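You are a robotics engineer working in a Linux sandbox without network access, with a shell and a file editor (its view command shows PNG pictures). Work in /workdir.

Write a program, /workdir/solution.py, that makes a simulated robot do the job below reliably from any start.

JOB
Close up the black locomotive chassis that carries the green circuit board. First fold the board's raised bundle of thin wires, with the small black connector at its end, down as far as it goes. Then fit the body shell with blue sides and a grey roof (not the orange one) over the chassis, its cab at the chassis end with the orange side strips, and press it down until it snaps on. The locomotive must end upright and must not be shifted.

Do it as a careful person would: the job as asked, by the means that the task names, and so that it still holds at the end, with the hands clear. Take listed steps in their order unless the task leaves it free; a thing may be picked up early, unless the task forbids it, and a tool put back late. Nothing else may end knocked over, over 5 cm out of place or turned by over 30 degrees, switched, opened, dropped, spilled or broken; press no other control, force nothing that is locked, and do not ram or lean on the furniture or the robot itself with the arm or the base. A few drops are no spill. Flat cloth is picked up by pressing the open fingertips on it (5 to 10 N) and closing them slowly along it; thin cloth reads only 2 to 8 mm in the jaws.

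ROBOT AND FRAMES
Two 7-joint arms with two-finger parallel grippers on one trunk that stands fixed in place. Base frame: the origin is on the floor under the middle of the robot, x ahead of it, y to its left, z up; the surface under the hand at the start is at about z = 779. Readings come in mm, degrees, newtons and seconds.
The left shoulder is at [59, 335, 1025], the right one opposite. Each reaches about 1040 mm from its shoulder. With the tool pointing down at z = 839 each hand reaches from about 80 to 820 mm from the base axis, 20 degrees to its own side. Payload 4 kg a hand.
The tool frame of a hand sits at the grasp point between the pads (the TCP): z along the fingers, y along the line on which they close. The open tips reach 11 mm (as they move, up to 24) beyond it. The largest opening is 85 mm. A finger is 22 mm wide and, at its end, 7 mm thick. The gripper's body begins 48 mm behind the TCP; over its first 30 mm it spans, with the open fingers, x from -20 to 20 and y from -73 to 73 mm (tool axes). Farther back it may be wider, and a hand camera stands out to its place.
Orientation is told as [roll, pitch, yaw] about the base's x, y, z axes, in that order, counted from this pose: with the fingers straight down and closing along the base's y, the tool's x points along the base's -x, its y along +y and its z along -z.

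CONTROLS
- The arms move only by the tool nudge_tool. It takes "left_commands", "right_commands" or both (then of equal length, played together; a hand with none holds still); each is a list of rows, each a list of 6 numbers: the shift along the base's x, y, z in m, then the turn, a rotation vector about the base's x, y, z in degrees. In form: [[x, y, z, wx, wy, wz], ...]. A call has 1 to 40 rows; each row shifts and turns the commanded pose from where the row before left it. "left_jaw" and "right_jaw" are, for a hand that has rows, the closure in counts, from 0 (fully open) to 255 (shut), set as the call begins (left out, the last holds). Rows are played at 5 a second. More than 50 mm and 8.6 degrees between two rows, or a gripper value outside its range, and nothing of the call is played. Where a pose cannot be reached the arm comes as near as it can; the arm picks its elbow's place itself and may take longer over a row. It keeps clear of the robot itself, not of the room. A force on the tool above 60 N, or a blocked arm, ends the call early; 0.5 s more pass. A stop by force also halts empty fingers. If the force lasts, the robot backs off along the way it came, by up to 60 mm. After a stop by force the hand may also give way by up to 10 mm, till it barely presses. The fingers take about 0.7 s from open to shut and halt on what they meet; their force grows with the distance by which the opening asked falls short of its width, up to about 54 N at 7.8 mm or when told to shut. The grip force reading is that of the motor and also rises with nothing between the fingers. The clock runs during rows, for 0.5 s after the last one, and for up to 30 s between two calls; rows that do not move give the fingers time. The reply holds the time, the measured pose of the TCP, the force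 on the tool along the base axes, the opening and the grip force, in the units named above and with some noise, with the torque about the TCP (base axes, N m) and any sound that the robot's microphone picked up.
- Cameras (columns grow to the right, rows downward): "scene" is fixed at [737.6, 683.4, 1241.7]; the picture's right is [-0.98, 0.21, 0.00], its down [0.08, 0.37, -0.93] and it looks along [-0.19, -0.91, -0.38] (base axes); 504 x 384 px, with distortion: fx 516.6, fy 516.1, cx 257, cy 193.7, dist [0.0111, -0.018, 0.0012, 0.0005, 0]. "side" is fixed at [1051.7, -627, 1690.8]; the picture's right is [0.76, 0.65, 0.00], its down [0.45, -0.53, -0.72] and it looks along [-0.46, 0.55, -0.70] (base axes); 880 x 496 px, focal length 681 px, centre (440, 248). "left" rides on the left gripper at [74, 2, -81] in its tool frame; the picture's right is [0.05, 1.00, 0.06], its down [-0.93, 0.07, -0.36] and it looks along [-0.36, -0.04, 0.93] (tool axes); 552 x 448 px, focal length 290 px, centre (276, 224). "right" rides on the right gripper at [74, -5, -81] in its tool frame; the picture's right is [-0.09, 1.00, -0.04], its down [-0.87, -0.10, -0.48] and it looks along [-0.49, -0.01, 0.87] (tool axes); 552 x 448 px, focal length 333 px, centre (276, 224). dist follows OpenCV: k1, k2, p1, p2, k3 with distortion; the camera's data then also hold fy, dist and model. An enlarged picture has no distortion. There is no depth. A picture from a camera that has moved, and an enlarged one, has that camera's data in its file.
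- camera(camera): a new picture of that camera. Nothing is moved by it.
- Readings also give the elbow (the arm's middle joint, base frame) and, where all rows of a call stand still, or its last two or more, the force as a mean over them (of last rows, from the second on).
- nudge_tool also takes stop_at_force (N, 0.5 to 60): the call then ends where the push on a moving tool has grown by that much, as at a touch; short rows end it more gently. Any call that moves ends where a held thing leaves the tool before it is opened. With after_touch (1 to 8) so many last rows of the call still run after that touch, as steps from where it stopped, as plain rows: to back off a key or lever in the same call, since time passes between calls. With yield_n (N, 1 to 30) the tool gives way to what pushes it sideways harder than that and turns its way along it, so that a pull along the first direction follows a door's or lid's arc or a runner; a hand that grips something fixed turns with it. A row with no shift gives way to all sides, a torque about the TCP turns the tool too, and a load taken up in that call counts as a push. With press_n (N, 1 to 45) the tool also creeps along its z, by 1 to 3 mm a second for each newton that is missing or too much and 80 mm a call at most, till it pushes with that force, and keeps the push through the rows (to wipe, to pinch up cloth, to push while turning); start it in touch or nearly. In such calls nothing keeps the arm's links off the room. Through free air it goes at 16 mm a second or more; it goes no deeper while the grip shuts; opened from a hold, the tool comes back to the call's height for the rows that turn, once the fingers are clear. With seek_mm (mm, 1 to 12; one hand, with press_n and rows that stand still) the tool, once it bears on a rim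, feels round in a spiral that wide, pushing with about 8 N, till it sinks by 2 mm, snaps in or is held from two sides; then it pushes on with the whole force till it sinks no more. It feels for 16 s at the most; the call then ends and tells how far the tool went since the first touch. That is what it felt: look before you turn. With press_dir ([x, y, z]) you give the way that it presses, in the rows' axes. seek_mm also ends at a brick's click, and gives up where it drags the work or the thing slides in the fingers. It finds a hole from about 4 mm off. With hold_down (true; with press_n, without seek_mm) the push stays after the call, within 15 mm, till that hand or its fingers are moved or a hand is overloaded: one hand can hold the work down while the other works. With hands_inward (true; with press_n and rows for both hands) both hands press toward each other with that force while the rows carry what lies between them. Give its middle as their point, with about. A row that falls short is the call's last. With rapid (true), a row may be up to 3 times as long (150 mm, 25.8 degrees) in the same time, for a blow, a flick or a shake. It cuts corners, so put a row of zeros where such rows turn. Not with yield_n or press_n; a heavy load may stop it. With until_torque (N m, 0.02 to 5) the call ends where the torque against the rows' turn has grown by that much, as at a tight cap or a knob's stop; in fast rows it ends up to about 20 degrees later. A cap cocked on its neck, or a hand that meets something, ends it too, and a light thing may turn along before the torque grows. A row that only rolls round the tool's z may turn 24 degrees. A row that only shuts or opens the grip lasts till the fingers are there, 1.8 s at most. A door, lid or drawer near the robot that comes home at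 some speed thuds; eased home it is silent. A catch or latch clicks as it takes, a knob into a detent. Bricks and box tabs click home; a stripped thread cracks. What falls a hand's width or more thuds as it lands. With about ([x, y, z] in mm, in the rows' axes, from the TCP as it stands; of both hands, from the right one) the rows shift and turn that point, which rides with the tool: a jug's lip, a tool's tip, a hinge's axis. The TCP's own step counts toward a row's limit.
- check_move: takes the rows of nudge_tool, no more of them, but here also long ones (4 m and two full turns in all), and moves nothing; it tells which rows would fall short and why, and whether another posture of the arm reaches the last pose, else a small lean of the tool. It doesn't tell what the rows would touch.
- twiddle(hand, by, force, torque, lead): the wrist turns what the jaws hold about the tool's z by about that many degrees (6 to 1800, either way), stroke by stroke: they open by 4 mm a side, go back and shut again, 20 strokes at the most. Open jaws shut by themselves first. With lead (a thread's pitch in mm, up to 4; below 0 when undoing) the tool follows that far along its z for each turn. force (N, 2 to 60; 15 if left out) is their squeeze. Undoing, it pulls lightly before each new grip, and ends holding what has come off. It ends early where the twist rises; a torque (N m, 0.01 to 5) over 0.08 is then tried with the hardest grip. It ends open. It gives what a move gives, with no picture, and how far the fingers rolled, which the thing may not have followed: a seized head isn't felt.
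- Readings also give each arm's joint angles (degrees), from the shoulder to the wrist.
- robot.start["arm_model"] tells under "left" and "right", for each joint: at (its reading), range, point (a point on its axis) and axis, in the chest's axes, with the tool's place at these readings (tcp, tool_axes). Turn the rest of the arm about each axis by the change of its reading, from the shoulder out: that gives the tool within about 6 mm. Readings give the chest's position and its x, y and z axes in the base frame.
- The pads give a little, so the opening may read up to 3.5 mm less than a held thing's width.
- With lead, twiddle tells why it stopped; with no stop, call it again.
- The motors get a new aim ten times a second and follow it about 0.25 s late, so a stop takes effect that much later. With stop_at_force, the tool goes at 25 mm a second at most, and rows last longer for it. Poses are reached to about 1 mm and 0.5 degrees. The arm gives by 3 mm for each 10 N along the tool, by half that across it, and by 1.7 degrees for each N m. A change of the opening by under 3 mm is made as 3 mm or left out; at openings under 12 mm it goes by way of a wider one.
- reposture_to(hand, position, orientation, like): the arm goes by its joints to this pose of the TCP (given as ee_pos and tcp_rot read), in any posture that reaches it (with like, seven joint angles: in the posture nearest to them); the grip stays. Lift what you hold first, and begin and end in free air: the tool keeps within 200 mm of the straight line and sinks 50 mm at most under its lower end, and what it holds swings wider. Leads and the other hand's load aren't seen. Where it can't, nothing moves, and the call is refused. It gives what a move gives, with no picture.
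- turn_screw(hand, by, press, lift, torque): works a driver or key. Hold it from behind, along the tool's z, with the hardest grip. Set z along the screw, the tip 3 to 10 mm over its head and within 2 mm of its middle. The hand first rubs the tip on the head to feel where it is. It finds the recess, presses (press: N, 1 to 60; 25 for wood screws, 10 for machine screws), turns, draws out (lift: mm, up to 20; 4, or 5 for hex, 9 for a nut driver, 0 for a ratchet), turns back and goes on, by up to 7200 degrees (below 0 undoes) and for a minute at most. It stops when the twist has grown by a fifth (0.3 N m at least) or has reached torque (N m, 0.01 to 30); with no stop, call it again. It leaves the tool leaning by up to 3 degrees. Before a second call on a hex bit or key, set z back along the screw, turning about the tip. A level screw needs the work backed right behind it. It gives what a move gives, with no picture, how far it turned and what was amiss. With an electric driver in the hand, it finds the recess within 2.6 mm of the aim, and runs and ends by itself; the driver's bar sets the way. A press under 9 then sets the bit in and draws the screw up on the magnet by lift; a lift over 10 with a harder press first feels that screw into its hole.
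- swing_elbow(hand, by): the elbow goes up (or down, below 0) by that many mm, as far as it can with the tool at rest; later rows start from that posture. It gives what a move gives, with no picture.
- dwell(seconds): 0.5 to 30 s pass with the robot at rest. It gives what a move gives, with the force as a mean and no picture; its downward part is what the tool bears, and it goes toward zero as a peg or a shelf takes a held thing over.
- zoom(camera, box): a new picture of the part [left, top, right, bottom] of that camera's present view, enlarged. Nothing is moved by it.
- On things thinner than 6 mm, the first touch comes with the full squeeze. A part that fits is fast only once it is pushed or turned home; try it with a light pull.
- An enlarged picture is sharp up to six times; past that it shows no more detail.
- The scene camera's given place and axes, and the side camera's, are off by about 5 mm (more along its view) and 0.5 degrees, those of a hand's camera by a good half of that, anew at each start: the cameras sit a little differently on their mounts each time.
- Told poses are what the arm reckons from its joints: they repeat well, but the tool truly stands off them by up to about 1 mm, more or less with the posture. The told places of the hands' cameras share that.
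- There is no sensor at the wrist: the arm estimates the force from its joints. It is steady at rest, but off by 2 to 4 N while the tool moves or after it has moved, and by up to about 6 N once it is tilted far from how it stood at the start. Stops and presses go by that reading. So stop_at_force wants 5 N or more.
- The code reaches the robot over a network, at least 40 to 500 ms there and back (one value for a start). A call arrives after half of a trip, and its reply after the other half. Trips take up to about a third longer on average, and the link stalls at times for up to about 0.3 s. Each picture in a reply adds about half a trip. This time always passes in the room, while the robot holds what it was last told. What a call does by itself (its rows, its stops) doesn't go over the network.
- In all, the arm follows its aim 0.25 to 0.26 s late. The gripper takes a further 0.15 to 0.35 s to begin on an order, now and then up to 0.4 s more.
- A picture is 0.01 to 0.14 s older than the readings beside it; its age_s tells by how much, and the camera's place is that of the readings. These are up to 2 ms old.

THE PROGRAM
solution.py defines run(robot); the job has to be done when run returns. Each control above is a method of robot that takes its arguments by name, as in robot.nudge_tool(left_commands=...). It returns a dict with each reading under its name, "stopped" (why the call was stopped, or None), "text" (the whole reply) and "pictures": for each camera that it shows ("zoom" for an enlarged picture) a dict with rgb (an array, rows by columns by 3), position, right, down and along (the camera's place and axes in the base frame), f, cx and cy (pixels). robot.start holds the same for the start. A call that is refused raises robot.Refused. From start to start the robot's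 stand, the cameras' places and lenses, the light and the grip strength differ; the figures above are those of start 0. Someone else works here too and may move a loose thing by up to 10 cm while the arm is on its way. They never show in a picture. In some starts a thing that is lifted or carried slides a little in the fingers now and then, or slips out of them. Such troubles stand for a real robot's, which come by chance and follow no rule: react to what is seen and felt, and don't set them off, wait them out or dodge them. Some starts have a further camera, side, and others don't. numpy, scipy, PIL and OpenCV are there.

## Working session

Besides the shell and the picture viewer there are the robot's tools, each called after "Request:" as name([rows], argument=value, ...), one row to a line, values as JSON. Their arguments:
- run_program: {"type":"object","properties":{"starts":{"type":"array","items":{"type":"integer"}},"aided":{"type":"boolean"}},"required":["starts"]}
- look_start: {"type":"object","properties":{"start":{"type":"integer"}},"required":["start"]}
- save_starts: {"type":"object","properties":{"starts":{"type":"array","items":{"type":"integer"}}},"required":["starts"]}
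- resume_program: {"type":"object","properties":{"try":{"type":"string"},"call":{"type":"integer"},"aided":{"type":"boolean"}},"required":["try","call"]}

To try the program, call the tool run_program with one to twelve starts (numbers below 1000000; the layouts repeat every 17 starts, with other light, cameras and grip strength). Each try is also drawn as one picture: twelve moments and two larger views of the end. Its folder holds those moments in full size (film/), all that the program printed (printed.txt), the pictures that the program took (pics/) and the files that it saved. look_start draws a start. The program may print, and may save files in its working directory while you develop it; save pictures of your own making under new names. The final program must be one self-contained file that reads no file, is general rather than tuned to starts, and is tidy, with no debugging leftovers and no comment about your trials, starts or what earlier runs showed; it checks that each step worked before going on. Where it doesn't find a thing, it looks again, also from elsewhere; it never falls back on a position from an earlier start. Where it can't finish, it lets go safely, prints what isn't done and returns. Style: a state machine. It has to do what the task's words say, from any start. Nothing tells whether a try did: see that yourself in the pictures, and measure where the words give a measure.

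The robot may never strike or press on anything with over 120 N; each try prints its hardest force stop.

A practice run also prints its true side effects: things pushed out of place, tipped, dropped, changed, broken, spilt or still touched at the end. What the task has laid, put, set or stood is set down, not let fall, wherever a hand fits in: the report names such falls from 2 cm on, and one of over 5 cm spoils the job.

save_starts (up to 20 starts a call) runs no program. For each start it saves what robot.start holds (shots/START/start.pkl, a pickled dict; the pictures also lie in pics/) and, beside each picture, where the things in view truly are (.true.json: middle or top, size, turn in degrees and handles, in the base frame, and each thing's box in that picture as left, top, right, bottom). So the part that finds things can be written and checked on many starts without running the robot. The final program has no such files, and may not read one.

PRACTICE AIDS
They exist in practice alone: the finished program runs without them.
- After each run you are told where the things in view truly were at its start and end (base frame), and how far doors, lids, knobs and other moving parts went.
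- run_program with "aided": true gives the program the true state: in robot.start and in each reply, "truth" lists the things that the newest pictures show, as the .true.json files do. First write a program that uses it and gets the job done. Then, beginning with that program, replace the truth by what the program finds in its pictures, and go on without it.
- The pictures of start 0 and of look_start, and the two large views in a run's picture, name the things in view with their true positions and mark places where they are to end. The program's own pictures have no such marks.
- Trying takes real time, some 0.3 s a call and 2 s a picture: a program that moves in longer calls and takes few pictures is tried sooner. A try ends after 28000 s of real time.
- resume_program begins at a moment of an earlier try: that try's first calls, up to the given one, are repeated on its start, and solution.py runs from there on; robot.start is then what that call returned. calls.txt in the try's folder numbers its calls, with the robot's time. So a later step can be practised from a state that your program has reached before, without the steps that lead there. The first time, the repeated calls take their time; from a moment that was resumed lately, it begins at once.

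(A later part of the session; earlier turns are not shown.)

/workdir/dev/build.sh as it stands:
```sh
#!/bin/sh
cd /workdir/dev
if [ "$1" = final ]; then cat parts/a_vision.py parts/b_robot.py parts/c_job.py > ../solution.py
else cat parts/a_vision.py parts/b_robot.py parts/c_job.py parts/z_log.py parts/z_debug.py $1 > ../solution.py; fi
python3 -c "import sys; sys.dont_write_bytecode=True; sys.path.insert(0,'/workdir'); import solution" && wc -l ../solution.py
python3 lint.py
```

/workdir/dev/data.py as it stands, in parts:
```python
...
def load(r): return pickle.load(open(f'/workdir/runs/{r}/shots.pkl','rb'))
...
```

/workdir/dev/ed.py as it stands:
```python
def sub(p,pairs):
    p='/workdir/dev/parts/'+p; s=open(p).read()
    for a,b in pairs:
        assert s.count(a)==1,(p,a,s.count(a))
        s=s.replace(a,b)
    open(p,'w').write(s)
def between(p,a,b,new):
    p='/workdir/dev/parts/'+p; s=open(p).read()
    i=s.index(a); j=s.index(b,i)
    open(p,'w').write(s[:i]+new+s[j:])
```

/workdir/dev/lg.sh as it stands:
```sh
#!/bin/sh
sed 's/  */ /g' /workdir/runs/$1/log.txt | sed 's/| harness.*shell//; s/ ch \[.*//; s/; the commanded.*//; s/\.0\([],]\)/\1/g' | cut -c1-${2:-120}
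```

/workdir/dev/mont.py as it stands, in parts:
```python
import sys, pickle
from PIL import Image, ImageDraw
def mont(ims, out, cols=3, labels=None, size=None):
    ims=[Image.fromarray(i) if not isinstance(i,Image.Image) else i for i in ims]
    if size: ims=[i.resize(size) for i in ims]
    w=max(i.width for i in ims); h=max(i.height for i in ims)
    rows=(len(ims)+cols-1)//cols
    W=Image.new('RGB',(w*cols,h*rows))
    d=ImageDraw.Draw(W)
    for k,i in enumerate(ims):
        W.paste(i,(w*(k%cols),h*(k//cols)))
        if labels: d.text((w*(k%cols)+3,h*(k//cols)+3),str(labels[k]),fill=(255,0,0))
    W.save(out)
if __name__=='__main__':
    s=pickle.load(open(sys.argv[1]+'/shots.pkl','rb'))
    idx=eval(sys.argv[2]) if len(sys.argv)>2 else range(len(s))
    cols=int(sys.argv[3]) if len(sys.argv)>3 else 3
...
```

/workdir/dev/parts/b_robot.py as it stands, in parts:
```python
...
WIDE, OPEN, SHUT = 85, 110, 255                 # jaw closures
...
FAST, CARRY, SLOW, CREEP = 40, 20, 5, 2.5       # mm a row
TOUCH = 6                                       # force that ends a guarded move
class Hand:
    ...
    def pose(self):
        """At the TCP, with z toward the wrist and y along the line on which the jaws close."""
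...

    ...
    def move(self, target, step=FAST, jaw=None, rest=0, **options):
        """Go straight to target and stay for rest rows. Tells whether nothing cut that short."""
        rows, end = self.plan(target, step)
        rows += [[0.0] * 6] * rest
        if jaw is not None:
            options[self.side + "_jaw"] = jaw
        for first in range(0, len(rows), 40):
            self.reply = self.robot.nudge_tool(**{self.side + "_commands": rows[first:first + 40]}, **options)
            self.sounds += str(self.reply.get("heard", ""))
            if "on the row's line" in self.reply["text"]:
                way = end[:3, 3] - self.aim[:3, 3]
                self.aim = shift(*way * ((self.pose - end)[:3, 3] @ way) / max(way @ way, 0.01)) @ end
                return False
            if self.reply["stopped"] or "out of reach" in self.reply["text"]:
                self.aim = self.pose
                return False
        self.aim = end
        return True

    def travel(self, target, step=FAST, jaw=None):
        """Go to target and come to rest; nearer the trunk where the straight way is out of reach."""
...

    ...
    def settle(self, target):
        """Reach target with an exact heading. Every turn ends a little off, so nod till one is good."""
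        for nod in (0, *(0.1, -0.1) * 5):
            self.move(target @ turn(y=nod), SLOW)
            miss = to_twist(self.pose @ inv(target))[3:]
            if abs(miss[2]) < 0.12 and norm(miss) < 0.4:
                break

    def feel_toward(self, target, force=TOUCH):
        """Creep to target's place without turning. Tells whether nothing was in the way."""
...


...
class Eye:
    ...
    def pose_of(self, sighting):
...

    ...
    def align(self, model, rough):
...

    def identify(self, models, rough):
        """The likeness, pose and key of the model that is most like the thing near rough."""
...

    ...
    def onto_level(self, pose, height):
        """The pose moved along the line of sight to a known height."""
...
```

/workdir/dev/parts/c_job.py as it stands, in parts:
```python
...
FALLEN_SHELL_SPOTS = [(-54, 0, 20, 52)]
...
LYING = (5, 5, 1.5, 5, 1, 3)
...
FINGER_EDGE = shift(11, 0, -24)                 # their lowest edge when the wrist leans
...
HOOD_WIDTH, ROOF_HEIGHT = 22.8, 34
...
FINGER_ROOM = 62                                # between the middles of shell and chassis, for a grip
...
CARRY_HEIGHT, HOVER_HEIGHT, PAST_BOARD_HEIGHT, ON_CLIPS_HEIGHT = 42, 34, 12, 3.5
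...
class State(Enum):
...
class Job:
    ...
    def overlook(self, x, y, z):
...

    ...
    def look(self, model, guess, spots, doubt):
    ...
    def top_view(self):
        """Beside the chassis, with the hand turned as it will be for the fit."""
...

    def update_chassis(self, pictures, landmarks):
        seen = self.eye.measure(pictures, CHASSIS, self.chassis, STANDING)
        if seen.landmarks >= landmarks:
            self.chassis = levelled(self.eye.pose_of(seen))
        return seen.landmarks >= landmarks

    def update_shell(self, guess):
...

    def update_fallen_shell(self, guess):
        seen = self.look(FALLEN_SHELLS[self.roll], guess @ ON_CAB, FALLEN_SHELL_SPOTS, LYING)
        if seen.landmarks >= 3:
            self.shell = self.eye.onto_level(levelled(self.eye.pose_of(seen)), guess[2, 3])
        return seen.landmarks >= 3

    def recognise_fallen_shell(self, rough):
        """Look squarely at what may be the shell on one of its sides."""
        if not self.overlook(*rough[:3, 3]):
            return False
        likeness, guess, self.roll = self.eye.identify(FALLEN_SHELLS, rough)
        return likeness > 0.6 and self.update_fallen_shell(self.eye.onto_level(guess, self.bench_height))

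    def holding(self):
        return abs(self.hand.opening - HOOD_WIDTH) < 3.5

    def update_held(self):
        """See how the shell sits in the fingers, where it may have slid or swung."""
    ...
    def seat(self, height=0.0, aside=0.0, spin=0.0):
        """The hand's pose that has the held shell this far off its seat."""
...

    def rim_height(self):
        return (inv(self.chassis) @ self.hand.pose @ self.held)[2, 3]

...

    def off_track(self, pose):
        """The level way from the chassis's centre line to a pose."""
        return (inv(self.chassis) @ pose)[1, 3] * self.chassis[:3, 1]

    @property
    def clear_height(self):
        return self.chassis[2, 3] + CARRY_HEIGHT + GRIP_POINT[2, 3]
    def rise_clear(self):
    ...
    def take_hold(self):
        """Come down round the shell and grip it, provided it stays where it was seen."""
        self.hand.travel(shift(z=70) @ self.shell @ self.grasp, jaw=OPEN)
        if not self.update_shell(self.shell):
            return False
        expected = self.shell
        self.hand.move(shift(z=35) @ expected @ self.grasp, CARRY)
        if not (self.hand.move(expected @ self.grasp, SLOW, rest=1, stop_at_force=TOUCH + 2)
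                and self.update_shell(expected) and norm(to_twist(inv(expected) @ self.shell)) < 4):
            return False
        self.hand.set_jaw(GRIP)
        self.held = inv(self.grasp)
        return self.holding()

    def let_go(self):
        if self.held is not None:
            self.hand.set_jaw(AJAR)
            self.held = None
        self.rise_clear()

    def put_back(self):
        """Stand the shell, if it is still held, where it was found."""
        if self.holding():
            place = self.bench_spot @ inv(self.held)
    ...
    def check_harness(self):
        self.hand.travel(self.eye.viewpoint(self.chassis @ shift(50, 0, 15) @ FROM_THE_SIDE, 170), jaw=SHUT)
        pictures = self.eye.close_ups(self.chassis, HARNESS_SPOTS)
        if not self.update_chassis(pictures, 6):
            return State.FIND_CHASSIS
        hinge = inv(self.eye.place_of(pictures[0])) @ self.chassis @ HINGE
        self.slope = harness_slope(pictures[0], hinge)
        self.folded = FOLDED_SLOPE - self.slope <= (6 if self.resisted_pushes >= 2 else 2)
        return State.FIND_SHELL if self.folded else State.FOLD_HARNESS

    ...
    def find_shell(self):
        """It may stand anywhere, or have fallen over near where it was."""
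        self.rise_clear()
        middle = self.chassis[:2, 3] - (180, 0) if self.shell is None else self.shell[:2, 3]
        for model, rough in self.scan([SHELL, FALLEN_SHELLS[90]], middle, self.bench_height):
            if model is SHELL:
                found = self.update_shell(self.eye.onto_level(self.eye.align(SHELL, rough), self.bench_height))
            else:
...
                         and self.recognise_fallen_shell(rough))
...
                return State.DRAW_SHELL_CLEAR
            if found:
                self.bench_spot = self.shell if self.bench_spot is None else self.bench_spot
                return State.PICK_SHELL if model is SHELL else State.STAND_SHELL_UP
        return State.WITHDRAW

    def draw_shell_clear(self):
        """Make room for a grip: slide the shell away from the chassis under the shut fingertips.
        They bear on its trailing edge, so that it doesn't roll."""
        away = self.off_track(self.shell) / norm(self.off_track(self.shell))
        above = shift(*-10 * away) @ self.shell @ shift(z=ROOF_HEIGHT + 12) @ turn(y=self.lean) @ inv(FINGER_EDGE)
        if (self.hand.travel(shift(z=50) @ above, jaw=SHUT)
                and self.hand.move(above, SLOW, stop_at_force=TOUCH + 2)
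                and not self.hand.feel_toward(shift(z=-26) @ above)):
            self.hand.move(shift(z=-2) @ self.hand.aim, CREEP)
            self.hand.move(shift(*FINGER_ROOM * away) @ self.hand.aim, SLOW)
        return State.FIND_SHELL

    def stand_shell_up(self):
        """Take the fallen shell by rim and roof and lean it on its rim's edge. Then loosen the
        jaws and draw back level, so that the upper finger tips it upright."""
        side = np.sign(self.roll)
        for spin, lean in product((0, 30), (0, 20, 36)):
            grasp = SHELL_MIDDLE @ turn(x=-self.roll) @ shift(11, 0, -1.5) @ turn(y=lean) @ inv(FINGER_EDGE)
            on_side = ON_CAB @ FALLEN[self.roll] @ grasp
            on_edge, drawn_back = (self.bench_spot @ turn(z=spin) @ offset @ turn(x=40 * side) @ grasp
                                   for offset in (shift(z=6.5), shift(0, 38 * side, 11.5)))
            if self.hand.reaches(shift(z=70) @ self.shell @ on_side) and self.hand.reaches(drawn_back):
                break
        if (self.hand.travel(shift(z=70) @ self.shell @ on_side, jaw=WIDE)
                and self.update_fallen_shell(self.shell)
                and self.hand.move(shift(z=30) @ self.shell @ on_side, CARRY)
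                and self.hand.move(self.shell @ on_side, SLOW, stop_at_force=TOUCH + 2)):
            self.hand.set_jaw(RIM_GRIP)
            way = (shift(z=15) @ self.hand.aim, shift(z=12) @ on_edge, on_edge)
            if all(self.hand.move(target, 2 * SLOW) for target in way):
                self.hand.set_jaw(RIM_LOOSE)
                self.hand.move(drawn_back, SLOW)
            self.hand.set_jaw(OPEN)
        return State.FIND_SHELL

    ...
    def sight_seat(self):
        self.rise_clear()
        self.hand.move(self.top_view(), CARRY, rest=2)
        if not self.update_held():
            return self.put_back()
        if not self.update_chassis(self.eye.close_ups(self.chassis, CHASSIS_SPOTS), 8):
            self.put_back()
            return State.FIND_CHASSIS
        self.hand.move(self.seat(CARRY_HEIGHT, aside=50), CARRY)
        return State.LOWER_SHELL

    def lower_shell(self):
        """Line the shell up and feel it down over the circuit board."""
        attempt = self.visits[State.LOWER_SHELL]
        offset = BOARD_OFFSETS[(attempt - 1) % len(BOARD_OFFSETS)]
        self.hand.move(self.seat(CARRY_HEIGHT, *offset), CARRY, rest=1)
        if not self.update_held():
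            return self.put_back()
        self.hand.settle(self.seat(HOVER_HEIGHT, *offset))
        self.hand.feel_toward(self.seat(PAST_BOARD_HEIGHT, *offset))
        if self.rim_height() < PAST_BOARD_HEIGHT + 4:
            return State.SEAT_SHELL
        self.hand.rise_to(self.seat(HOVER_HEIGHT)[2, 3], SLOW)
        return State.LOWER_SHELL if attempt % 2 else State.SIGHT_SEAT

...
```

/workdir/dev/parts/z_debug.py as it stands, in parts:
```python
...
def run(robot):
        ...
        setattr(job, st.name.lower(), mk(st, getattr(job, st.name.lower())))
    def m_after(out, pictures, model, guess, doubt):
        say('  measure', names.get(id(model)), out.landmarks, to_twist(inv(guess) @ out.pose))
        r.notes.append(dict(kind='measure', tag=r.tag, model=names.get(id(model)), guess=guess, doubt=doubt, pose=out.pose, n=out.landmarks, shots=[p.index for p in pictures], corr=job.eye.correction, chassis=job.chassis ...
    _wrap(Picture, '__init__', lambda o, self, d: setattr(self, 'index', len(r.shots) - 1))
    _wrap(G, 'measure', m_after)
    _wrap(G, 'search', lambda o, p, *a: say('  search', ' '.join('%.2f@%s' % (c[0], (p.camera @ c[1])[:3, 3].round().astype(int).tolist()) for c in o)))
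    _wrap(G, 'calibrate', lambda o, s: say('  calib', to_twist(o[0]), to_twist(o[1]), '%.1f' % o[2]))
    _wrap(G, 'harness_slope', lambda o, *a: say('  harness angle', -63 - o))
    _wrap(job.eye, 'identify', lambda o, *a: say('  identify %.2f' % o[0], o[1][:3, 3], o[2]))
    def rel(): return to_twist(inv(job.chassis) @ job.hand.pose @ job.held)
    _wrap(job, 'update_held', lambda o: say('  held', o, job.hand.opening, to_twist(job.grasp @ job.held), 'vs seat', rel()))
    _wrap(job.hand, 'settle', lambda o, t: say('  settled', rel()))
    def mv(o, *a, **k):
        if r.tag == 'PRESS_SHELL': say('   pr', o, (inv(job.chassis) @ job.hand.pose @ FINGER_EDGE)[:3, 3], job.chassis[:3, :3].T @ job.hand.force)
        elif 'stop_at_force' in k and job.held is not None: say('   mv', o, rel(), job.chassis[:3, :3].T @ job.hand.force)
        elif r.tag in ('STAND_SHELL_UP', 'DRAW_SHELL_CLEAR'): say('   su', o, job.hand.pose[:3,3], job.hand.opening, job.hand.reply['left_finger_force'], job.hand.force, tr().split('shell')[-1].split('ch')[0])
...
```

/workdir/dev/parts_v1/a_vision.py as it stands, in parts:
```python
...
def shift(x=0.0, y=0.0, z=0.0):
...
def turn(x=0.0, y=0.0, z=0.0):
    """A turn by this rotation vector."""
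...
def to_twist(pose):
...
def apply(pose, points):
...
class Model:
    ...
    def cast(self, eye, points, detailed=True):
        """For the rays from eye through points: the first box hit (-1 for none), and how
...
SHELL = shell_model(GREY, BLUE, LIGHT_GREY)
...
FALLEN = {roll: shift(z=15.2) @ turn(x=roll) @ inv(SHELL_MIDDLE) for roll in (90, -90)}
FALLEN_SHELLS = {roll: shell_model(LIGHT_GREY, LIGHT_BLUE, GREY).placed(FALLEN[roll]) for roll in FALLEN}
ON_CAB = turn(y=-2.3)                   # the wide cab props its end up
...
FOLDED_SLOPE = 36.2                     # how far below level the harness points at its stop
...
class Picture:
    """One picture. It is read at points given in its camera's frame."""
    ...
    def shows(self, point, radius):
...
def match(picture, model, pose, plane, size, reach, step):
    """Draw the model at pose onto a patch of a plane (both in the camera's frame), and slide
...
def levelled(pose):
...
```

Request:
resume_program(try="029_start23", call=276, aided=true)

```text
start 23: the program ran to its end; ended at 883 s after 145 calls; force stops 0; side effects: probe was pushed out of place; picture: runs/033_start23/film.png
truly, at the start (base frame, mm): wire harness middle [807.0, 66.0, 850.0], turned to -40.0 degrees (shut -100.0, open 0.0); locomotive chassis middle [821.0, 17.0, 820.0], turned -71.0 degrees; blue spare shell middle [626.0, -77.0, 798.0], turned -56.0 degrees
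truly, at the end (base frame, mm): wire harness middle [808.0, 63.0, 841.0], turned to -98.9 degrees (shut -100.0, open 0.0); locomotive chassis middle [822.0, 16.0, 820.0], turned -71.0 degrees; harness socket middle [805.0, 75.0, 833.0], turned to -25.0 degrees (shut -25.0, open 90.0)
truly, parts that move: wire harness turns from -100 (shut) to 0 (open) degrees: -40 at the start, -98.9 to -40 on the way, -98.9 at the end; orange motor lead turns from 0 (shut) to 40 (open) degrees: 0 at the start, 0 to 0 on the way, 0 at the end; harness socket turns from -25 (shut) to 90 (open) degrees: -25 at the start, -25 to -25 on the way, -25 at the end; motor flywheel turns from 0 (shut) to 360 (open) degrees: 0 at the start, -0.3 to 0 on the way, -0.3 at the end; front truck swivel turns from 0 (shut) to 9 (open) degrees: 0 at the start, 0 to 0 on the way, 0 at the end; front truck turns from 0 (shut) to 4 (open) degrees: -0 at the start, -0.1 to -0 on the way, -0 at the end; front truck trailing wheelset turns from 0 (shut) to 360 (open) degrees: -0 at the start, -0 to -0 on the way, -0 at the end; second stand right roller turns from 0 (shut) to 360 (open) degrees: -0.1 at the start, -7.1 to -0.1 on the way, -6.5 at the end
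folded True fitted True sounds snap lean 39 {'FIND_SHELL': 3, 'CHECK_FIT': 2}
```

```bash
cd /workdir/dev; ./lg.sh 033_start23 140 | sed -n '/FIND_SHELL/,$p' | grep -v "search\|measure\| mv\| pr\| pR" | head -50
```

```text
== FIND_SHELL t 646.6 shot 16  [765, 34, 796] -63.0 85
 identify 0.68 [ 787.31 27.57 740.82] 90
== DRAW_SHELL_CLEAR t 679.0 shot 20  [765, 34, 796] -63.0 85
 su True [ 762.80 37.70 901.60] 0.0 50.7 [-0.60 0.60 1.70] [765, 34, 796] -63.0 85 
 su True [ 762.80 37.30 851.50] 0.0 51.7 [ 0.50 0.60 2.10] [765, 34, 796] -63.0 85 
 !! stopped in row 11 (left hand): the force on the tool changed by as much as was asked
 su False [ 763.40 37.00 833.40] 0.0 50.9 [-0.50 1.10 3.70] [765, 34, 796] -63.0 85 
 su True [ 763.40 37.50 833.50] 0.0 51.0 [-0.70 0.90 5.20] [765, 34, 796] -63.0 85 
 su True [ 705.80 17.70 833.70] 0.0 53.8 [ 0.60 1.30 5.60] [709, 15, 797] -66.0 90 
== FIND_SHELL t 697.7 shot 20  [709, 15, 797] -66.0 90
 identify 0.73 [ 710.72 16.26 779.03] -90
== STAND_SHELL_UP t 729.9 shot 28  [708, 15, 796] -67.0 85
 su True [ 703.00 28.00 889.50] 56.8 0.0 [-0.10 -0.10 1.90] [708, 15, 796] -67.0 85 
 su True [ 701.50 28.30 849.90] 56.8 0.1 [-0.40 0.30 1.70] [708, 15, 796] -67.0 85 
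 su True [ 701.90 28.00 819.80] 56.8 0.0 [ 0.60 0.90 2.50] [708, 15, 796] -67.0 85 
 su True [ 702.10 28.10 819.80] 34.5 18.0 [ 0.70 0.80 2.30] [707, 14, 797] -67.0 85 
 su True [ 701.70 28.00 835.10] 33.5 18.1 [-0.80 0.60 1.10] [706, 14, 811] -67.0 87 
 su True [ 701.00 30.60 827.80] 33.5 17.6 [-0.70 1.10 0.30] [702, 6, 814] -37.0 37 
 su True [ 700.30 29.90 815.60] 33.5 18.3 [ 0.50 0.20 2.20] [702, 5, 801] -37.0 38 
 su True [ 700.20 30.10 815.50] 38.7 0.0 [-0.20 0.70 1.40] [700, 3, 801] -37.0 46 
 su True [ 723.80 60.40 819.90] 38.7 0.1 [ 0.90 0.10 0.70] [711, 19, 798] -37.0 0 
 su True [ 723.50 60.60 820.20] 48.8 0.1 [ 1.00 0.30 0.80] [711, 19, 798] -37.0 0 
== FIND_SHELL t 765.9 shot 29  [711, 19, 798] -37.0 0
== PICK_SHELL t 773.5 shot 32  [711, 19, 798] -37.0 0
== SIGHT_SEAT t 801.7 shot 34  [710, 18, 874] -36.0 4
 held True 22.8 [-0.90 0.74 -2.18 -0.01 3.27 0.23] vs seat [81.88 81.95 41.63 -0.08 3.47 0.22]
== LOWER_SHELL t 809.1 shot 38  [774, 2, 874] -72.0 1
 held True 22.8 [ 0.03 0.06 -2.41 -0.01 3.60 0.20] vs seat [ 0.21 0.23 40.95 -0.01 0.20 -0.11]
 settled [ 0.37 0.39 33.85 -0.01 0.20 -0.11]
== SEAT_SHELL t 815.3 shot 39  [821, 18, 845] -71.0 1
 held True 22.8 [-1.13 0.50 -3.05 -0.01 3.69 0.16] vs seat [-1.00 0.69 1.91 -0.26 -0.31 -0.07]
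== CHECK_FIT t 823.7 shot 40  [821, 17, 836] -71.0 0
== PRESS_SHELL t 833.0 shot 44  [821, 17, 836] -71.0 0
 !! heard: snap
== CHECK_FIT t 871.7 shot 44  [822, 17, 835] -71.0 0
== WITHDRAW t 876.1 shot 48  [822, 17, 835] -71.0 0
end  [822, 17, 835] -71.0 0
```

```bash
cd /workdir/runs; for d in 022_* 023_* 026_* 029_* 033_*; do [ -f $d/log.txt ] && awk -v d=$d '/^==/{s=$2} /!!/{gsub(/[0-9.]+/,"N"); print s, substr($0,1,110)}' $d/log.txt; done | sort | uniq -c | sort -rn | head -30
```

```text
     18 PRESS_SHELL    !! heard: snap
     14 SEAT_SHELL    !! stopped in row N (left hand): the force on the tool changed by as much as was asked; the commanded pose 
      3 SIGHT_SEAT    !! stopped in row N (left hand): the held thing left the tool; the commanded pose is now the measured one
      2 STAND_SHELL_UP    !! stopped in row N (left hand): the held thing left the tool; the commanded pose is now the measured one
      2 SEAT_SHELL    !! heard: snap
      1 PRESS_SHELL    !! stopped in row N (right hand): the force on the tool changed by as much as was asked; the commanded pose
      1 PRESS_SHELL    !! stopped in row N (left hand): the force on the tool changed by as much as was asked; the commanded pose 
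      1 PICK_SHELL    !! stopped in row N (left hand): the held thing left the tool; the commanded pose is now the measured one
      1 DRAW_SHELL_CLEAR    !! stopped in row N (left hand): the force on the tool changed by as much as was asked; the commanded pose 
```

```bash
cd /workdir/runs; for d in 022_* 023_* 026_*; do echo $d $(grep "== CHECK_HARNESS\|harness angle\|^end" $d/log.txt | sed 's/== CHECK_HARNESS.*| harness//; s/ shell.*//; s/harness angle/seen/; s/end | harness/END/' | tail -n +3 | tr '\n' ';' | sed 's/  */ /g'); done; grep -A12 "== FOLD" 026_*/log.txt | grep " mv" | head -12 | cut -d- -f2-
```

```text
022_start17 -92.1 -25.0; seen -91.0; -99.1 -24.5; seen -97.5;END -99.2 -24.5;
022_start18 -92.8 -28.9; seen -92.0; -99.7 -22.8; seen -98.5;END -99.8 -22.8;
022_start19 -87.5 -25.0; seen -87.0; -98.9 -25.0; seen -97.5;END -98.9 -25.0;
022_start20 -91.4 -25.0; seen -90.5; -99.1 -25.0; seen -97.5;END -99.0 -25.0;
022_start21 -83.6 -25.6; seen -83.5; -96.3 -25.6; seen -95.0; -99.0 -25.7; seen -97.5;END -98.8 -25.7;
022_start23 -89.9 -25.0; seen -89.5; -98.9 -25.0; seen -97.5;END -98.9 -25.0;
023_start20 -88.4 -25.0; seen -87.5; -99.4 -24.0; seen -98.0;END -99.4 -24.0;
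023_start22 -90.1 -25.0; seen -89.5; -100.9 -19.5; seen -99.5;END -100.9 -19.4;
023_start24 -89.1 -31.0; seen -89.0; -98.7 -25.9; seen -97.5;END -98.8 -25.8;
023_start25 -89.3 -32.4; seen -89.0; -95.8 -32.4; seen -95.0; -99.4 -24.8; seen -98.0;END -99.1 -24.7;
023_start26 -90.9 -25.1; seen -90.0; -99.0 -25.0; seen -97.5;END -99.0 -25.0;
023_start27 -88.4 -25.0; seen -88.0; -101.1 -18.6; seen -99.5;END -101.2 -18.6;
023_start28 -88.9 -26.6; seen -88.0; -99.0 -26.0; seen -97.5;END -98.8 -26.0;
023_start29 -88.7 -39.3; seen -88.0; -98.6 -26.6; seen -97.5;END -98.6 -26.7;
023_start31 -89.8 -40.3; seen -89.0; -95.5 -36.6; seen -94.5; -99.7 -24.0; seen -98.0;END -99.6 -24.0;
023_start32 -88.9 -25.0; seen -88.0; -99.3 -24.3; seen -97.5;END -99.3 -24.3;
023_start33 -89.0 -25.1; seen -88.5; -99.5 -23.5; seen -98.0;END -99.5 -23.4;
023_start34 -87.2 -29.9; seen -87.0; -99.6 -24.5; seen -98.0;END -99.4 -23.8;
026_start32 -89.9 -25.0; seen -89.0; -99.2 -24.6; seen -97.5;END -99.2 -24.6;
1.33 43.90] [-0.19 -0.99 -1.90]
1.95 35.28] [-0.51 -1.73 -1.40]
2.04 25.00] [-0.92  0.06 -0.60]
2.14 29.21] [-0.90 -1.30 -1.10]
1.65 21.72] [-0.97 -0.45 -0.80]
```

```bash
cd /workdir/dev; cat > e2.py <<'E'
from ed import *
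B='b_robot.py'; C='c_job.py'
sub(B,[('''            if self.reply["stopped"] or "out of reach" in self.reply["text"]:
''','''            if self.reply["stopped"] or "out of reach" in self.reply["text"]:
                print(f"A move of the {self.side} hand ended early:", self.reply["stopped"] or "out of reach")
'''),
('''            self.move(target @ turn(y=nod), SLOW)
            miss = to_twist(self.pose @ inv(target))[3:]
            if abs(miss[2]) < 0.12 and norm(miss) < 0.4:
                break
''','''            if not self.move(target @ turn(y=nod), SLOW):
                return False
            miss = to_twist(self.pose @ inv(target))[3:]
            if abs(miss[2]) < 0.12 and norm(miss) < 0.4:
                break
        return True
''')])
sub(C,[('''    def off_track(self, pose):
        """The level way from the chassis's centre line to a pose."""
        return (inv(self.chassis) @ pose)[1, 3] * self.chassis[:3, 1]

''',''),
('''    def rim_height(self):
''','''    def off_track(self, pose):
        """How far a pose lies from the chassis's centre line, toward the robot."""
        return (inv(self.chassis) @ pose)[1, 3]

    def rim_height(self):
'''),
('''                found = (norm(rough[:2, 3] - middle) < 250 and norm(self.off_track(rough)) > 20
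                         and self.recognise_fallen_shell(rough))
            if found and norm(self.off_track(self.shell)) < FINGER_ROOM:''',
'''                found = (norm(rough[:2, 3] - middle) < 250 and self.off_track(rough) > 20
                         and self.recognise_fallen_shell(rough))
            if found and 0 < self.off_track(self.shell) < FINGER_ROOM:'''),
('''        self.hand.travel(shift(z=70) @ self.shell @ self.grasp, jaw=OPEN)
        if not self.update_shell(self.shell):
            return False
        expected = self.shell
        self.hand.move(shift(z=35) @ expected @ self.grasp, CARRY)
        if not (self.hand.move(expected @ self.grasp, SLOW, rest=1, stop_at_force=TOUCH + 2)
''','''        if not (self.hand.travel(shift(z=70) @ self.shell @ self.grasp, jaw=OPEN)
                and self.update_shell(self.shell)):
            return False
        expected = self.shell
        if not (self.hand.move(shift(z=35) @ expected @ self.grasp, CARRY)
                and self.hand.move(expected @ self.grasp, SLOW, rest=1, stop_at_force=TOUCH + 2)
'''),
('''        self.folded = FOLDED_SLOPE - self.slope <= (6 if self.resisted_pushes >= 2 else 2)
''','''        goes_no_farther = self.resisted_pushes >= 2 or self.visits[State.FOLD_HARNESS] >= 4
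        self.folded = FOLDED_SLOPE - self.slope <= (6 if self.folded or goes_no_farther else 1.5)
'''),
('''        self.rise_clear()
        self.hand.move(self.top_view(), CARRY, rest=2)
        if not self.update_held():
            return self.put_back()
''','''        if not (self.rise_clear() and self.hand.move(self.top_view(), CARRY, rest=2) and self.update_held()):
            return self.put_back()
'''),
('''        self.hand.move(self.seat(CARRY_HEIGHT, aside=50), CARRY)
        return State.LOWER_SHELL
''','''        return State.LOWER_SHELL if self.hand.move(self.seat(CARRY_HEIGHT, aside=50), CARRY) else self.put_back()
'''),
('''        self.hand.move(self.seat(CARRY_HEIGHT, *offset), CARRY, rest=1)
        if not self.update_held():
            return self.put_back()
        self.hand.settle(self.seat(HOVER_HEIGHT, *offset))
''','''        if not (self.hand.move(self.seat(CARRY_HEIGHT, *offset), CARRY, rest=1) and self.update_held()
                and self.hand.settle(self.seat(HOVER_HEIGHT, *offset))):
            return self.put_back()
'''),
('''            if all(self.hand.move(target, 2 * SLOW) for target in way):
''','''            if abs(self.hand.opening - ROOF_HEIGHT) < 2.5 and all(self.hand.move(to, 2 * SLOW) for to in way):
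'''),
])
between(C,'    def draw_shell_clear(self):','    def stand_shell_up(self):','''    def draw_shell_clear(self):
        """Make room for a grip: slide the shell away from the chassis under the shut fingertips.
        They bear on its trailing edge, so that it doesn't roll."""
        away, distance = self.chassis[:3, 1], FINGER_ROOM + 14 - self.off_track(self.shell)
        on_edge = shift(*-10 * away) @ self.shell @ shift(z=ROOF_HEIGHT) @ turn(y=self.lean) @ inv(FINGER_EDGE)
        if (self.hand.travel(shift(z=60) @ on_edge, jaw=SHUT)
                and self.hand.move(shift(z=12) @ on_edge, SLOW, stop_at_force=TOUCH + 2)
                and not self.hand.feel_toward(shift(z=-14) @ on_edge)):
            self.hand.move(shift(z=-2) @ self.hand.aim, CREEP)
            self.hand.move(shift(*distance * away) @ self.hand.aim, SLOW)
        return State.FIND_SHELL

''')
E
python3 -B e2.py; ./build.sh
```

```text
1079 ../solution.py
undefined: {'HOOK'} set() set()
unused: {'d', 'true_chassis', 'true_shell'} long: [912]
```

Request:
resume_program(try="029_start29", call=97, aided=true)

```text
start 29: the program ran to its end; ended at 577 s after 163 calls; force stops 0; side effects: spare shell tipped; picture: runs/034_start29/film.png
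truly, at the start (base frame, mm): wire harness middle [641.0, 220.0, 844.0], turned to -40.0 degrees (shut -100.0, open 0.0); locomotive chassis middle [656.0, 171.0, 813.0], turned -70.0 degrees; blue spare shell middle [479.0, 83.0, 791.0], turned -66.0 degrees; steel probe middle [537.0, 140.0, 776.0], turned -50.0 degrees; harness socket middle [637.0, 232.0, 850.0], turned to -25.0 degrees (shut -25.0, open 90.0); track cleaning block middle [621.0, 521.0, 783.0], turned -65.0 degrees; red track feeder middle [519.0, 606.0, 783.0]; black track feeder middle [534.0, 610.0, 784.0]; sound decoder middle [655.0, 174.0, 833.0], turned -70.0 degrees; front truck middle [633.0, 236.0, 800.0], turned to -0.0 degrees (shut 0.0, open 4.0); five-pin plug middle [672.0, 227.0, 832.0], turned -53.0 degrees; rear truck swivel middle [677.0, 113.0, 804.0], turned to -0.0 degrees (shut 0.0, open 9.0); motor flywheel middle [655.0, 176.0, 818.0], turned to 0.0 degrees (shut 0.0, open 360.0); rear truck middle [678.0, 111.0, 800.0], turned to 0.0 degrees (shut 0.0, open 4.0); roller stand middle [629.0, 248.0, 783.0], turned -70.0 degrees; mixing cup middle [630.0, 622.0, 799.0], turned -101.0 degrees
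truly, at the end (base frame, mm): wire harness middle [642.0, 218.0, 834.0], turned to -98.7 degrees (shut -100.0, open 0.0); locomotive chassis middle [656.0, 171.0, 813.0], turned -70.0 degrees; blue spare shell middle [520.0, 129.0, 792.0], turned -55.0 degrees; harness socket middle [638.0, 230.0, 827.0], turned to -26.3 degrees (shut -25.0, open 90.0); sound decoder middle [655.0, 174.0, 833.0], turned -70.0 degrees; steel probe middle [537.0, 140.0, 776.0], turned -50.0 degrees; five-pin plug middle [672.0, 227.0, 832.0], turned -53.0 degrees; motor flywheel middle [655.0, 176.0, 818.0], turned to -0.0 degrees (shut 0.0, open 360.0); front truck middle [633.0, 236.0, 800.0], turned to -0.0 degrees (shut 0.0, open 4.0); rear lamp lead middle [704.0, 218.0, 836.0]; speaker lead middle [709.0, 217.0, 838.0]; kitchen scale middle [447.0, -535.0, 782.0], turned -84.0 degrees; kitchen scale tare button middle [368.0, -599.0, 793.0], slid to -0.0 (shut 0.0, open 2.0); locomotive shell middle [712.0, 223.0, 838.0], turned -72.0 degrees; roller stand middle [629.0, 248.0, 783.0], turned -70.0 degrees; roller stand middle [639.0, 220.0, 783.0], turned -70.0 degrees
truly, parts that move: wire harness turns from -100 (shut) to 0 (open) degrees: -40 at the start, -98.7 to -40 on the way, -98.7 at the end; harness socket turns from -25 (shut) to 90 (open) degrees: -25 at the start, -36.2 to -25 on the way, -26.3 at the end; front truck turns from 0 (shut) to 4 (open) degrees: -0 at the start, -0 to -0 on the way, -0 at the end; rear truck swivel turns from 0 (shut) to 9 (open) degrees: -0 at the start, -0 to 0.1 on the way, 0.1 at the end; motor flywheel turns from 0 (shut) to 360 (open) degrees: 0 at the start, 0 to 0 on the way, -0 at the end; rear truck turns from 0 (shut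) to 4 (open) degrees: 0 at the start, 0 to 0 on the way, 0 at the end; kitchen scale tare button slides from 0 (shut) to 2 (open) mm: -0 at the start, -0 to -0 on the way, -0 at the end; throttle speed knob turns from 0 (shut) to 270 (open) degrees: 0 at the start, 0 to 0 on the way, 0 at the end
folded True fitted False sounds  lean 25 {'CHECK_HARNESS': 5, 'FOLD_HARNESS': 4, 'FIND_SHELL': 7, 'STAND_SHELL_UP': 7}
```

```bash
cd /workdir/dev; ./lg.sh 034_start29 140 | grep -v " mv\| pr\| pR\|calib\|CHASSIS" | head -50
```

```text
== GET_READY t 213.5 shot 1  [520, 129, 792] -55.0 76
 search 0.57@[650, 170, 820] 0.57@[651, 171, 818] 0.43@[447, 239, 837] 0.38@[607, 50, 834] 0.38@[588, 436, 808]
== CHECK_HARNESS t 248.1 shot 15  [520, 129, 792] -55.0 76
 harness angle -97.5
== FOLD_HARNESS t 253.5 shot 16  [520, 129, 792] -55.0 76
== CHECK_HARNESS t 260.1 shot 16  [520, 129, 792] -55.0 76
 harness angle -97.5
== FOLD_HARNESS t 261.8 shot 17  [520, 129, 792] -55.0 76
== CHECK_HARNESS t 268.6 shot 17  [520, 129, 792] -55.0 76
 harness angle -97.5
== FOLD_HARNESS t 270.2 shot 18  [520, 129, 792] -55.0 76
== CHECK_HARNESS t 276.8 shot 18  [520, 129, 792] -55.0 76
 harness angle -97.5
== FOLD_HARNESS t 278.4 shot 19  [520, 129, 792] -55.0 76
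== CHECK_HARNESS t 285.3 shot 19  [520, 129, 792] -55.0 76
 harness angle -97.5
== FIND_SHELL t 286.9 shot 20  [520, 129, 792] -55.0 76
 search 0.61@[522, 145, 790] 0.60@[535, 139, 779] 0.60@[541, 138, 773] 0.34@[287, 216, 777] 0.24@[274, 70, 784]
 measure SHELL 1 [ 0.03 -0.58 0.03 0.00 0.00 0.15]
 measure SHELL 2 [-5.84 -3.14 -2.46 -0.00 -0.07 -2.03]
 search 0.79@[522, 130, 770] 0.79@[522, 130, 770] 0.77@[506, 135, 787] 0.56@[552, 434, 784] 0.56@[552, 434, 783]
 identify 0.78 [ 518.55 127.90 773.44] 90
 measure None 4 [ -0.84 -6.27 1.51 -12.60 -0.12 0.89]
== STAND_SHELL_UP t 321.3 shot 28  [520, 129, 792] -55.0 76
 su True [ 525.70 129.20 881.70] 56.2 0.0 [-1.80 0.90 0.70] [520, 129, 792] -55.0 76 
 measure None 2 [-1.66 0.56 11.00 1.30 3.32 1.66]
== FIND_SHELL t 329.5 shot 29  [520, 129, 792] -55.0 76
 search 0.60@[553, 136, 757] 0.60@[554, 136, 756] 0.60@[555, 136, 754] 0.27@[359, 115, 754] 0.19@[416, 127, 796]
 measure SHELL 2 [ 1.59 4.66 -1.79 -0.00 -0.03 6.18]
 search 0.79@[521, 130, 771] 0.79@[520, 130, 772] 0.79@[520, 130, 772] 0.59@[855, 329, 761] 0.47@[553, 427, 787]
 identify 0.78 [ 517.07 128.20 775.51] 90
 measure None 4 [ -1.26 -6.55 1.31 -12.60 -0.01 0.79]
== STAND_SHELL_UP t 363.2 shot 35  [520, 129, 792] -55.0 76
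 su True [ 526.20 129.80 881.30] 56.2 0.0 [-1.20 -0.20 -0.20] [520, 129, 792] -55.0 76 
 measure None 2 [ 1.49 1.71 2.86 0.17 1.01 0.29]
== FIND_SHELL t 371.4 shot 36  [520, 129, 792] -55.0 76
 search 0.60@[555, 135, 754] 0.60@[556, 135, 753] 0.60@[556, 135, 753] 0.18@[416, 127, 796] 0.18@[400, 125, 783]
 measure SHELL 2 [-3.50 3.74 -1.78 -0.00 -0.03 4.70]
 search 0.80@[520, 130, 771] 0.80@[521, 130, 770] 0.80@[520, 130, 771] 0.62@[855, 330, 761] 0.45@[553, 431, 788]
 identify 0.79 [ 517.33 128.42 774.82] 90
 measure None 4 [ -1.19 -6.52 1.38 -12.77 -0.14 0.89]
== STAND_SHELL_UP t 403.9 shot 42  [520, 129, 792] -55.0 76
 su True [ 526.00 130.30 881.40] 57.0 0.0 [-2.10 -0.60 -1.40] [520, 129, 792] -55.0 76 
 measure None 1 [ 2.80 -0.87 0.06 0.42 0.07 0.20]
== FIND_SHELL t 412.0 shot 43  [520, 129, 792] -55.0 76
 search 0.60@[551, 136, 759] 0.60@[551, 136, 759] 0.60@[557, 135, 752] 0.21@[412, 134, 794] 0.10@[413, 142, 757]
 measure SHELL 2 [ 1.35 4.56 -1.92 -0.00 -0.03 5.57]
 search 0.80@[519, 130, 772] 0.79@[520, 130, 772] 0.79@[520, 130, 772] 0.60@[855, 330, 761] 0.46@[553, 432, 786]
 identify 0.79 [ 517.42 128.24 774.75] 90
 measure None 4 [ -1.11 -6.39 1.38 -12.55 -0.11 0.86]
```

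```bash
cd /workdir/dev; cat > e2.py <<'E'
from ed import *
B='b_robot.py'; C='c_job.py'
between(C,'    def update_fallen_shell(self, guess):','    def holding(self):','''    def update_fallen_shell(self, guess):
        seen = self.look(FALLEN_SHELLS[self.roll], guess, FALLEN_SHELL_SPOTS, LYING)
        if seen.landmarks >= 3:
            self.shell = self.on_bench(self.eye.pose_of(seen))
        return seen.landmarks >= 3

    def recognise_fallen_shell(self, rough):
        """Look squarely at what may be the shell on one of its sides."""
        if not self.overlook(*rough[:3, 3]):
            return False
        likeness, guess, self.roll = self.eye.identify(FALLEN_SHELLS, rough)
        return likeness > 0.6 and self.update_fallen_shell(self.on_bench(guess) @ ON_CAB)

''')
sub(C,[('''    def update_chassis(self, pictures, landmarks):''','''    def on_bench(self, pose):
        return self.eye.onto_level(pose, self.bench_height)

    def update_chassis(self, pictures, landmarks):'''),
('''self.update_shell(self.eye.onto_level(self.eye.align(SHELL, rough), self.bench_height))''','''self.update_shell(self.on_bench(self.eye.align(SHELL, rough)))'''),
('''and self.recognise_fallen_shell(rough))''','''and self.recognise_fallen_shell(self.on_bench(rough)))'''),
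('''self.bench_spot = self.shell if''','''self.bench_spot = levelled(self.shell) if'''),
('''on_side = ON_CAB @ FALLEN[self.roll] @ grasp''','''on_side = FALLEN[self.roll] @ grasp'''),
('''        on_edge = shift(*-10 * away) @ self.shell @ shift(z=ROOF_HEIGHT) @ turn(y=self.lean) @ inv(FINGER_EDGE)
''','''        edge = shift(*-10 * away) @ levelled(self.shell) @ shift(z=ROOF_HEIGHT)
        on_edge = edge @ turn(y=self.lean) @ inv(FINGER_EDGE)
'''),
('''        return State.LOWER_SHELL if self.hand.move(self.seat(CARRY_HEIGHT, aside=50), CARRY) else self.put_back()
''','''        if not self.hand.move(self.seat(CARRY_HEIGHT, aside=50), CARRY):
            return self.put_back()
        return State.LOWER_SHELL
''')])
E
python3 -B e2.py; ./build.sh
```

```text
1085 ../solution.py
undefined: {'HOOK'} set() set()
unused: {'d', 'true_shell', 'true_chassis'} long: []
```

Request:
resume_program(try="029_start29", call=97, aided=true)

```text
start 29: the program ran to its end; ended at 457 s after 146 calls; force stops 0; side effects: none; picture: runs/035_start29/film.png
truly, at the start (base frame, mm): wire harness middle [641.0, 220.0, 844.0], turned to -40.0 degrees (shut -100.0, open 0.0); locomotive chassis middle [656.0, 171.0, 813.0], turned -70.0 degrees; blue spare shell middle [479.0, 83.0, 791.0], turned -66.0 degrees; steel probe middle [537.0, 140.0, 776.0], turned -50.0 degrees; harness socket middle [637.0, 232.0, 850.0], turned to -25.0 degrees (shut -25.0, open 90.0); track cleaning block middle [621.0, 521.0, 783.0], turned -65.0 degrees; red track feeder middle [519.0, 606.0, 783.0]; black track feeder middle [534.0, 610.0, 784.0]; sound decoder middle [655.0, 174.0, 833.0], turned -70.0 degrees; front truck middle [633.0, 236.0, 800.0], turned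 to -0.0 degrees (shut 0.0, open 4.0); five-pin plug middle [672.0, 227.0, 832.0], turned -53.0 degrees; rear truck swivel middle [677.0, 113.0, 804.0], turned to -0.0 degrees (shut 0.0, open 9.0); motor flywheel middle [655.0, 176.0, 818.0], turned to 0.0 degrees (shut 0.0, open 360.0); rear truck middle [678.0, 111.0, 800.0], turned to 0.0 degrees (shut 0.0, open 4.0); roller stand middle [629.0, 248.0, 783.0], turned -70.0 degrees; mixing cup middle [630.0, 622.0, 799.0], turned -101.0 degrees
truly, at the end (base frame, mm): wire harness middle [642.0, 218.0, 834.0], turned to -98.7 degrees (shut -100.0, open 0.0); locomotive chassis middle [657.0, 171.0, 813.0], turned -70.0 degrees; harness socket middle [638.0, 230.0, 827.0], turned to -26.3 degrees (shut -25.0, open 90.0); sound decoder middle [656.0, 174.0, 833.0], turned -70.0 degrees; blue spare shell middle [656.0, 172.0, 829.0], turned -70.0 degrees; steel probe middle [532.0, 137.0, 776.0], turned -53.0 degrees; five-pin plug middle [672.0, 227.0, 832.0], turned -53.0 degrees; motor flywheel middle [655.0, 176.0, 818.0], turned to -0.0 degrees (shut 0.0, open 360.0); front truck middle [633.0, 237.0, 800.0], turned to -0.0 degrees (shut 0.0, open 4.0); rear lamp lead middle [704.0, 218.0, 836.0]; kitchen scale middle [447.0, -535.0, 782.0], turned -84.0 degrees; speaker lead middle [709.0, 217.0, 838.0]; kitchen scale tare button middle [368.0, -599.0, 793.0], slid to -0.0 (shut 0.0, open 2.0); locomotive shell middle [712.0, 223.0, 838.0], turned -72.0 degrees; roller stand middle [629.0, 249.0, 783.0], turned -70.0 degrees; roller stand middle [639.0, 220.0, 783.0], turned -70.0 degrees
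truly, parts that move: wire harness turns from -100 (shut) to 0 (open) degrees: -40 at the start, -98.7 to -40 on the way, -98.7 at the end; harness socket turns from -25 (shut) to 90 (open) degrees: -25 at the start, -26.3 to -25 on the way, -26.3 at the end; front truck turns from 0 (shut) to 4 (open) degrees: -0 at the start, -0.1 to 0.1 on the way, -0 at the end; rear truck swivel turns from 0 (shut) to 9 (open) degrees: -0 at the start, -0.1 to 0.1 on the way, -0.1 at the end; motor flywheel turns from 0 (shut) to 360 (open) degrees: 0 at the start, 0 to 0 on the way, -0 at the end; rear truck turns from 0 (shut) to 4 (open) degrees: 0 at the start, -0.1 to 0 on the way, 0 at the end; kitchen scale tare button slides from 0 (shut) to 2 (open) mm: -0 at the start, -0 to -0 on the way, -0 at the end; orange motor lead turns from 0 (shut) to 40 (open) degrees: 0 at the start, 0 to 0 on the way, 0 at the end
folded True fitted True sounds snap lean 25 {'CHECK_HARNESS': 5, 'FOLD_HARNESS': 4, 'FIND_SHELL': 2, 'LOWER_SHELL': 2, 'CHECK_FIT': 2}
```

```bash
cd /workdir/dev; ./lg.sh 035_start29 140 | sed -n '/FIND_SHELL/,$p' | grep -v " mv\| pr\| pR\|calib\|CHASSIS\|search" | head -40
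```

```text
== FIND_SHELL t 286.1 shot 20  [520, 129, 792] -55.0 76
 measure SHELL 1 [-0.20 -1.18 0.09 0.00 0.00 0.32]
 measure SHELL 1 [-0.06 -2.13 0.06 0.00 -0.00 0.86]
 measure SHELL 0 [-0.00 0.00 -0.00 0.00 0.00 -0.00]
 identify 0.78 [ 518.15 128.44 773.78] 90
 measure None 4 [ -1.02 -6.44 1.29 -12.57 -0.16 0.85]
== STAND_SHELL_UP t 322.1 shot 30  [520, 129, 792] -55.0 76
 su True [ 518.60 124.60 880.50] 56.2 0.0 [-2.20 -0.80 -0.70] [520, 129, 792] -55.0 76 
 measure None 4 [ 0.79 1.55 1.83 -1.16 1.60 0.06]
 su True [ 515.20 125.40 841.20] 56.2 0.1 [-1.30 -1.40 0.40] [520, 129, 792] -55.0 76 
 su True [ 514.70 126.40 810.30] 56.2 0.2 [-0.10 -1.50 0.10] [520, 129, 792] -55.0 76 
 su True [ 514.80 126.30 810.80] 33.3 26.9 [-0.10 -1.60 0.30] [520, 129, 792] -55.0 77 
 su True [ 515.00 125.90 825.90] 33.3 27.1 [-0.30 -1.10 -1.60] [520, 128, 807] -55.0 77 
 su True [ 519.60 127.10 820.20] 33.3 27.3 [-1.60 -2.70 0.70] [533, 135, 808] -54.0 40 
 su True [ 519.80 128.20 808.50] 33.3 27.3 [-0.70 -2.50 2.70] [533, 136, 797] -54.0 40 
 su True [ 519.40 127.90 808.20] 39.2 0.2 [-1.20 -2.10 0.00] [535, 138, 796] -54.0 50 
 su True [ 488.20 105.00 813.40] 39.2 0.1 [-1.00 -0.90 -1.20] [520, 127, 791] -53.0 0 
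 su True [ 488.20 106.20 812.90] 48.1 0.0 [ 0.20 -1.50 -0.30] [520, 127, 791] -53.0 0 
== FIND_SHELL t 350.6 shot 31  [520, 127, 791] -53.0 0
 measure SHELL 8 [-1.46 -1.04 -1.39 -0.05 -0.01 -0.09]
== PICK_SHELL t 357.2 shot 34  [520, 127, 791] -53.0 0
 measure SHELL 5 [ 0.64 1.20 0.79 -0.00 -0.00 0.05]
 measure SHELL 5 [-0.13 -0.05 0.27 -0.00 -0.01 -0.05]
== SIGHT_SEAT t 384.5 shot 36  [520, 127, 871] -53.0 0
 measure SHELL 5 [ 0.10 0.80 0.57 -0.00 -0.23 0.03]
 held True 22.9 [ 0.10 0.80 0.57 -0.00 -0.23 0.03] vs seat [65.22 81.98 40.83 0.09 -0.23 0.13]
== LOWER_SHELL t 390.0 shot 40  [610, 156, 869] -70.0 1
 measure SHELL 5 [ 0.16 -0.51 -0.13 -0.00 0.08 0.06]
 held True 22.9 [ 0.26 0.28 0.44 -0.01 -0.15 0.09] vs seat [-0.23 -0.04 42.01 -0.28 0.25 -0.04]
 settled [-0.18 0.74 33.41 -0.19 0.25 -0.09]
 !! stopped in row 8 (left hand): the force on the tool changed by as much as was asked
== LOWER_SHELL t 396.8 shot 41  [656, 173, 863] -70.0 1
 measure SHELL 5 [-0.38 -0.07 0.17 -0.00 0.04 0.04]
 held True 22.9 [-0.12 0.21 0.61 -0.01 -0.12 0.14] vs seat [-0.36 0.87 41.98 -0.28 0.28 0.00]
 settled [-0.50 0.99 33.79 -0.19 0.18 -0.04]
== SEAT_SHELL t 402.2 shot 42  [655, 173, 840] -70.0 1
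 measure SHELL 5 [-0.19 0.47 -0.41 -0.00 0.02 0.00]
 held True 22.9 [-0.32 0.68 0.20 -0.01 -0.09 0.14] vs seat [-0.48 0.59 1.21 0.17 -0.09 -0.01]
== CHECK_FIT t 410.2 shot 43  [656, 172, 830] -70.0 0
 measure SHELL 7 [-0.59 -0.03 -1.22 0.01 0.07 0.06]
```

```bash
cd /workdir/runs; for d in 022_* 023_* 026_* ; do awk '/^==/{s=$2} /measure/{print s,$2,$3}' $d/log.txt; done | sort | uniq -c | awk '{k=$2" "$3; a[k]=a[k]" "$4"x"$1} END{for(k in a) print k":"a[k]}' | sort
cd ../dev; cat > t14.py <<'E'
exec(open('data.py').read())
for d in sorted(glob.glob('/workdir/runs/02[236]_*')):
    r=d.split('/')[-1]
    try: S=load(r); N=pickle.load(open(d+'/notes.pkl','rb'))
    except Exception as e: continue
    out=[]
    for n in N:
        if n['model']!='SHELL' or n['tag'] not in('PICK_SHELL','SIGHT_SEAT','LOWER_SHELL','SEAT_SHELL') or n['n']<5: continue
        P=[Picture(S[i]['pic']) for i in n['shots']]; pose=n['pose']; eye=inv(pose)[:3,3]; L=[];M=[]
        for *pt,rad in SHELL.landmarks[SHELL.cast(eye,SHELL.landmarks[:,:3])[1]>0.99]:
            pl=apply(pose,pt); sh=[p for p in P if p.shows(pl,rad+.5)]
            if sh:
                l,s=match(max(sh,key=lambda p:p.focal),SHELL,pose,shift(*pl),(rad,rad),0.8,0.12); L.append(l);M.append(norm(s))
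        o=np.argsort(L)[::-1][:5]
        out.append('%.2f/%.2f'%(np.array(L)[o].min(),np.array(M)[o].max()))
    print(r,' '.join(out[:7]))
E
python3 -B t14.py
```

```text
CHECK_FIT CHASSIS: 14x34
CHECK_FIT SHELL: 5x1 6x28 7x5
CHECK_HARNESS CHASSIS: 10x10 9x50
FIND_CHASSIS CHASSIS: 16x2 17x17
FIND_SHELL SHELL: 0x1 1x8 2x1 7x1 8x19
LOWER_SHELL SHELL: 5x19
PICK_SHELL SHELL: 5x40
PICK_SHELL stopped: inx1
SEAT_SHELL SHELL: 5x26
SIGHT_SEAT CHASSIS: 13x1 14x5 15x5 16x5 17x3
SIGHT_SEAT SHELL: 5x19
SIGHT_SEAT stopped: inx1
SURVEY_CHASSIS CHASSIS: 13x1 14x1 15x8 16x6 17x41 4x1 6x1 7x1
022_start17 0.82/0.14 0.89/0.11 0.88/0.11 0.87/0.11 0.87/0.12
022_start18 0.82/0.16 0.92/0.07 0.92/0.08 0.90/0.08 0.89/0.08
022_start19 0.82/0.10 0.91/0.06 0.91/0.06 0.91/0.06 0.91/0.06
022_start20 0.83/0.10 0.92/0.04 0.93/0.03 0.93/0.04 0.93/0.03
022_start21 0.84/0.08 0.91/0.06 0.91/0.04 0.91/0.09 0.91/0.06
022_start23 0.87/0.14 0.85/0.13 0.83/0.07 0.81/0.12 0.81/0.11
023_start20 0.84/0.09 0.92/0.04 0.93/0.04 0.93/0.03 0.93/0.03 0.93/0.04
023_start22 0.91/0.17 0.89/0.11 0.91/0.10 0.89/0.11 0.89/0.11
023_start24 0.85/0.11 0.92/0.04 0.92/0.04 0.92/0.04 0.92/0.05 0.92/0.04
023_start25 0.86/0.15 0.84/0.13 0.82/0.05 0.80/0.06 0.82/0.07 0.81/0.06 0.81/0.06
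023_start26 0.93/0.11 0.90/0.06 0.92/0.04 0.92/0.05 0.91/0.04
023_start27 0.92/0.12 0.88/0.08 0.90/0.07 0.90/0.07 0.89/0.08
023_start28 0.85/0.12 0.91/0.06 0.93/0.05 0.92/0.05 0.92/0.04
023_start29 0.90/0.17 0.88/0.12 0.90/0.11 0.89/0.12 0.87/0.11
023_start31 0.93/0.15 0.91/0.05 0.93/0.08 0.93/0.10 0.91/0.10 0.91/0.06
023_start32 0.89/0.10 0.92/0.05 0.86/0.11 0.91/0.06
023_start33 0.91/0.11 0.91/0.04 0.92/0.04 0.92/0.04 0.92/0.04
023_start34 0.84/0.13 0.91/0.06 0.91/0.06 0.91/0.05 0.91/0.06
026_start32 0.87/0.10 0.92/0.05 0.93/0.03 0.93/0.04 0.92/0.05
```

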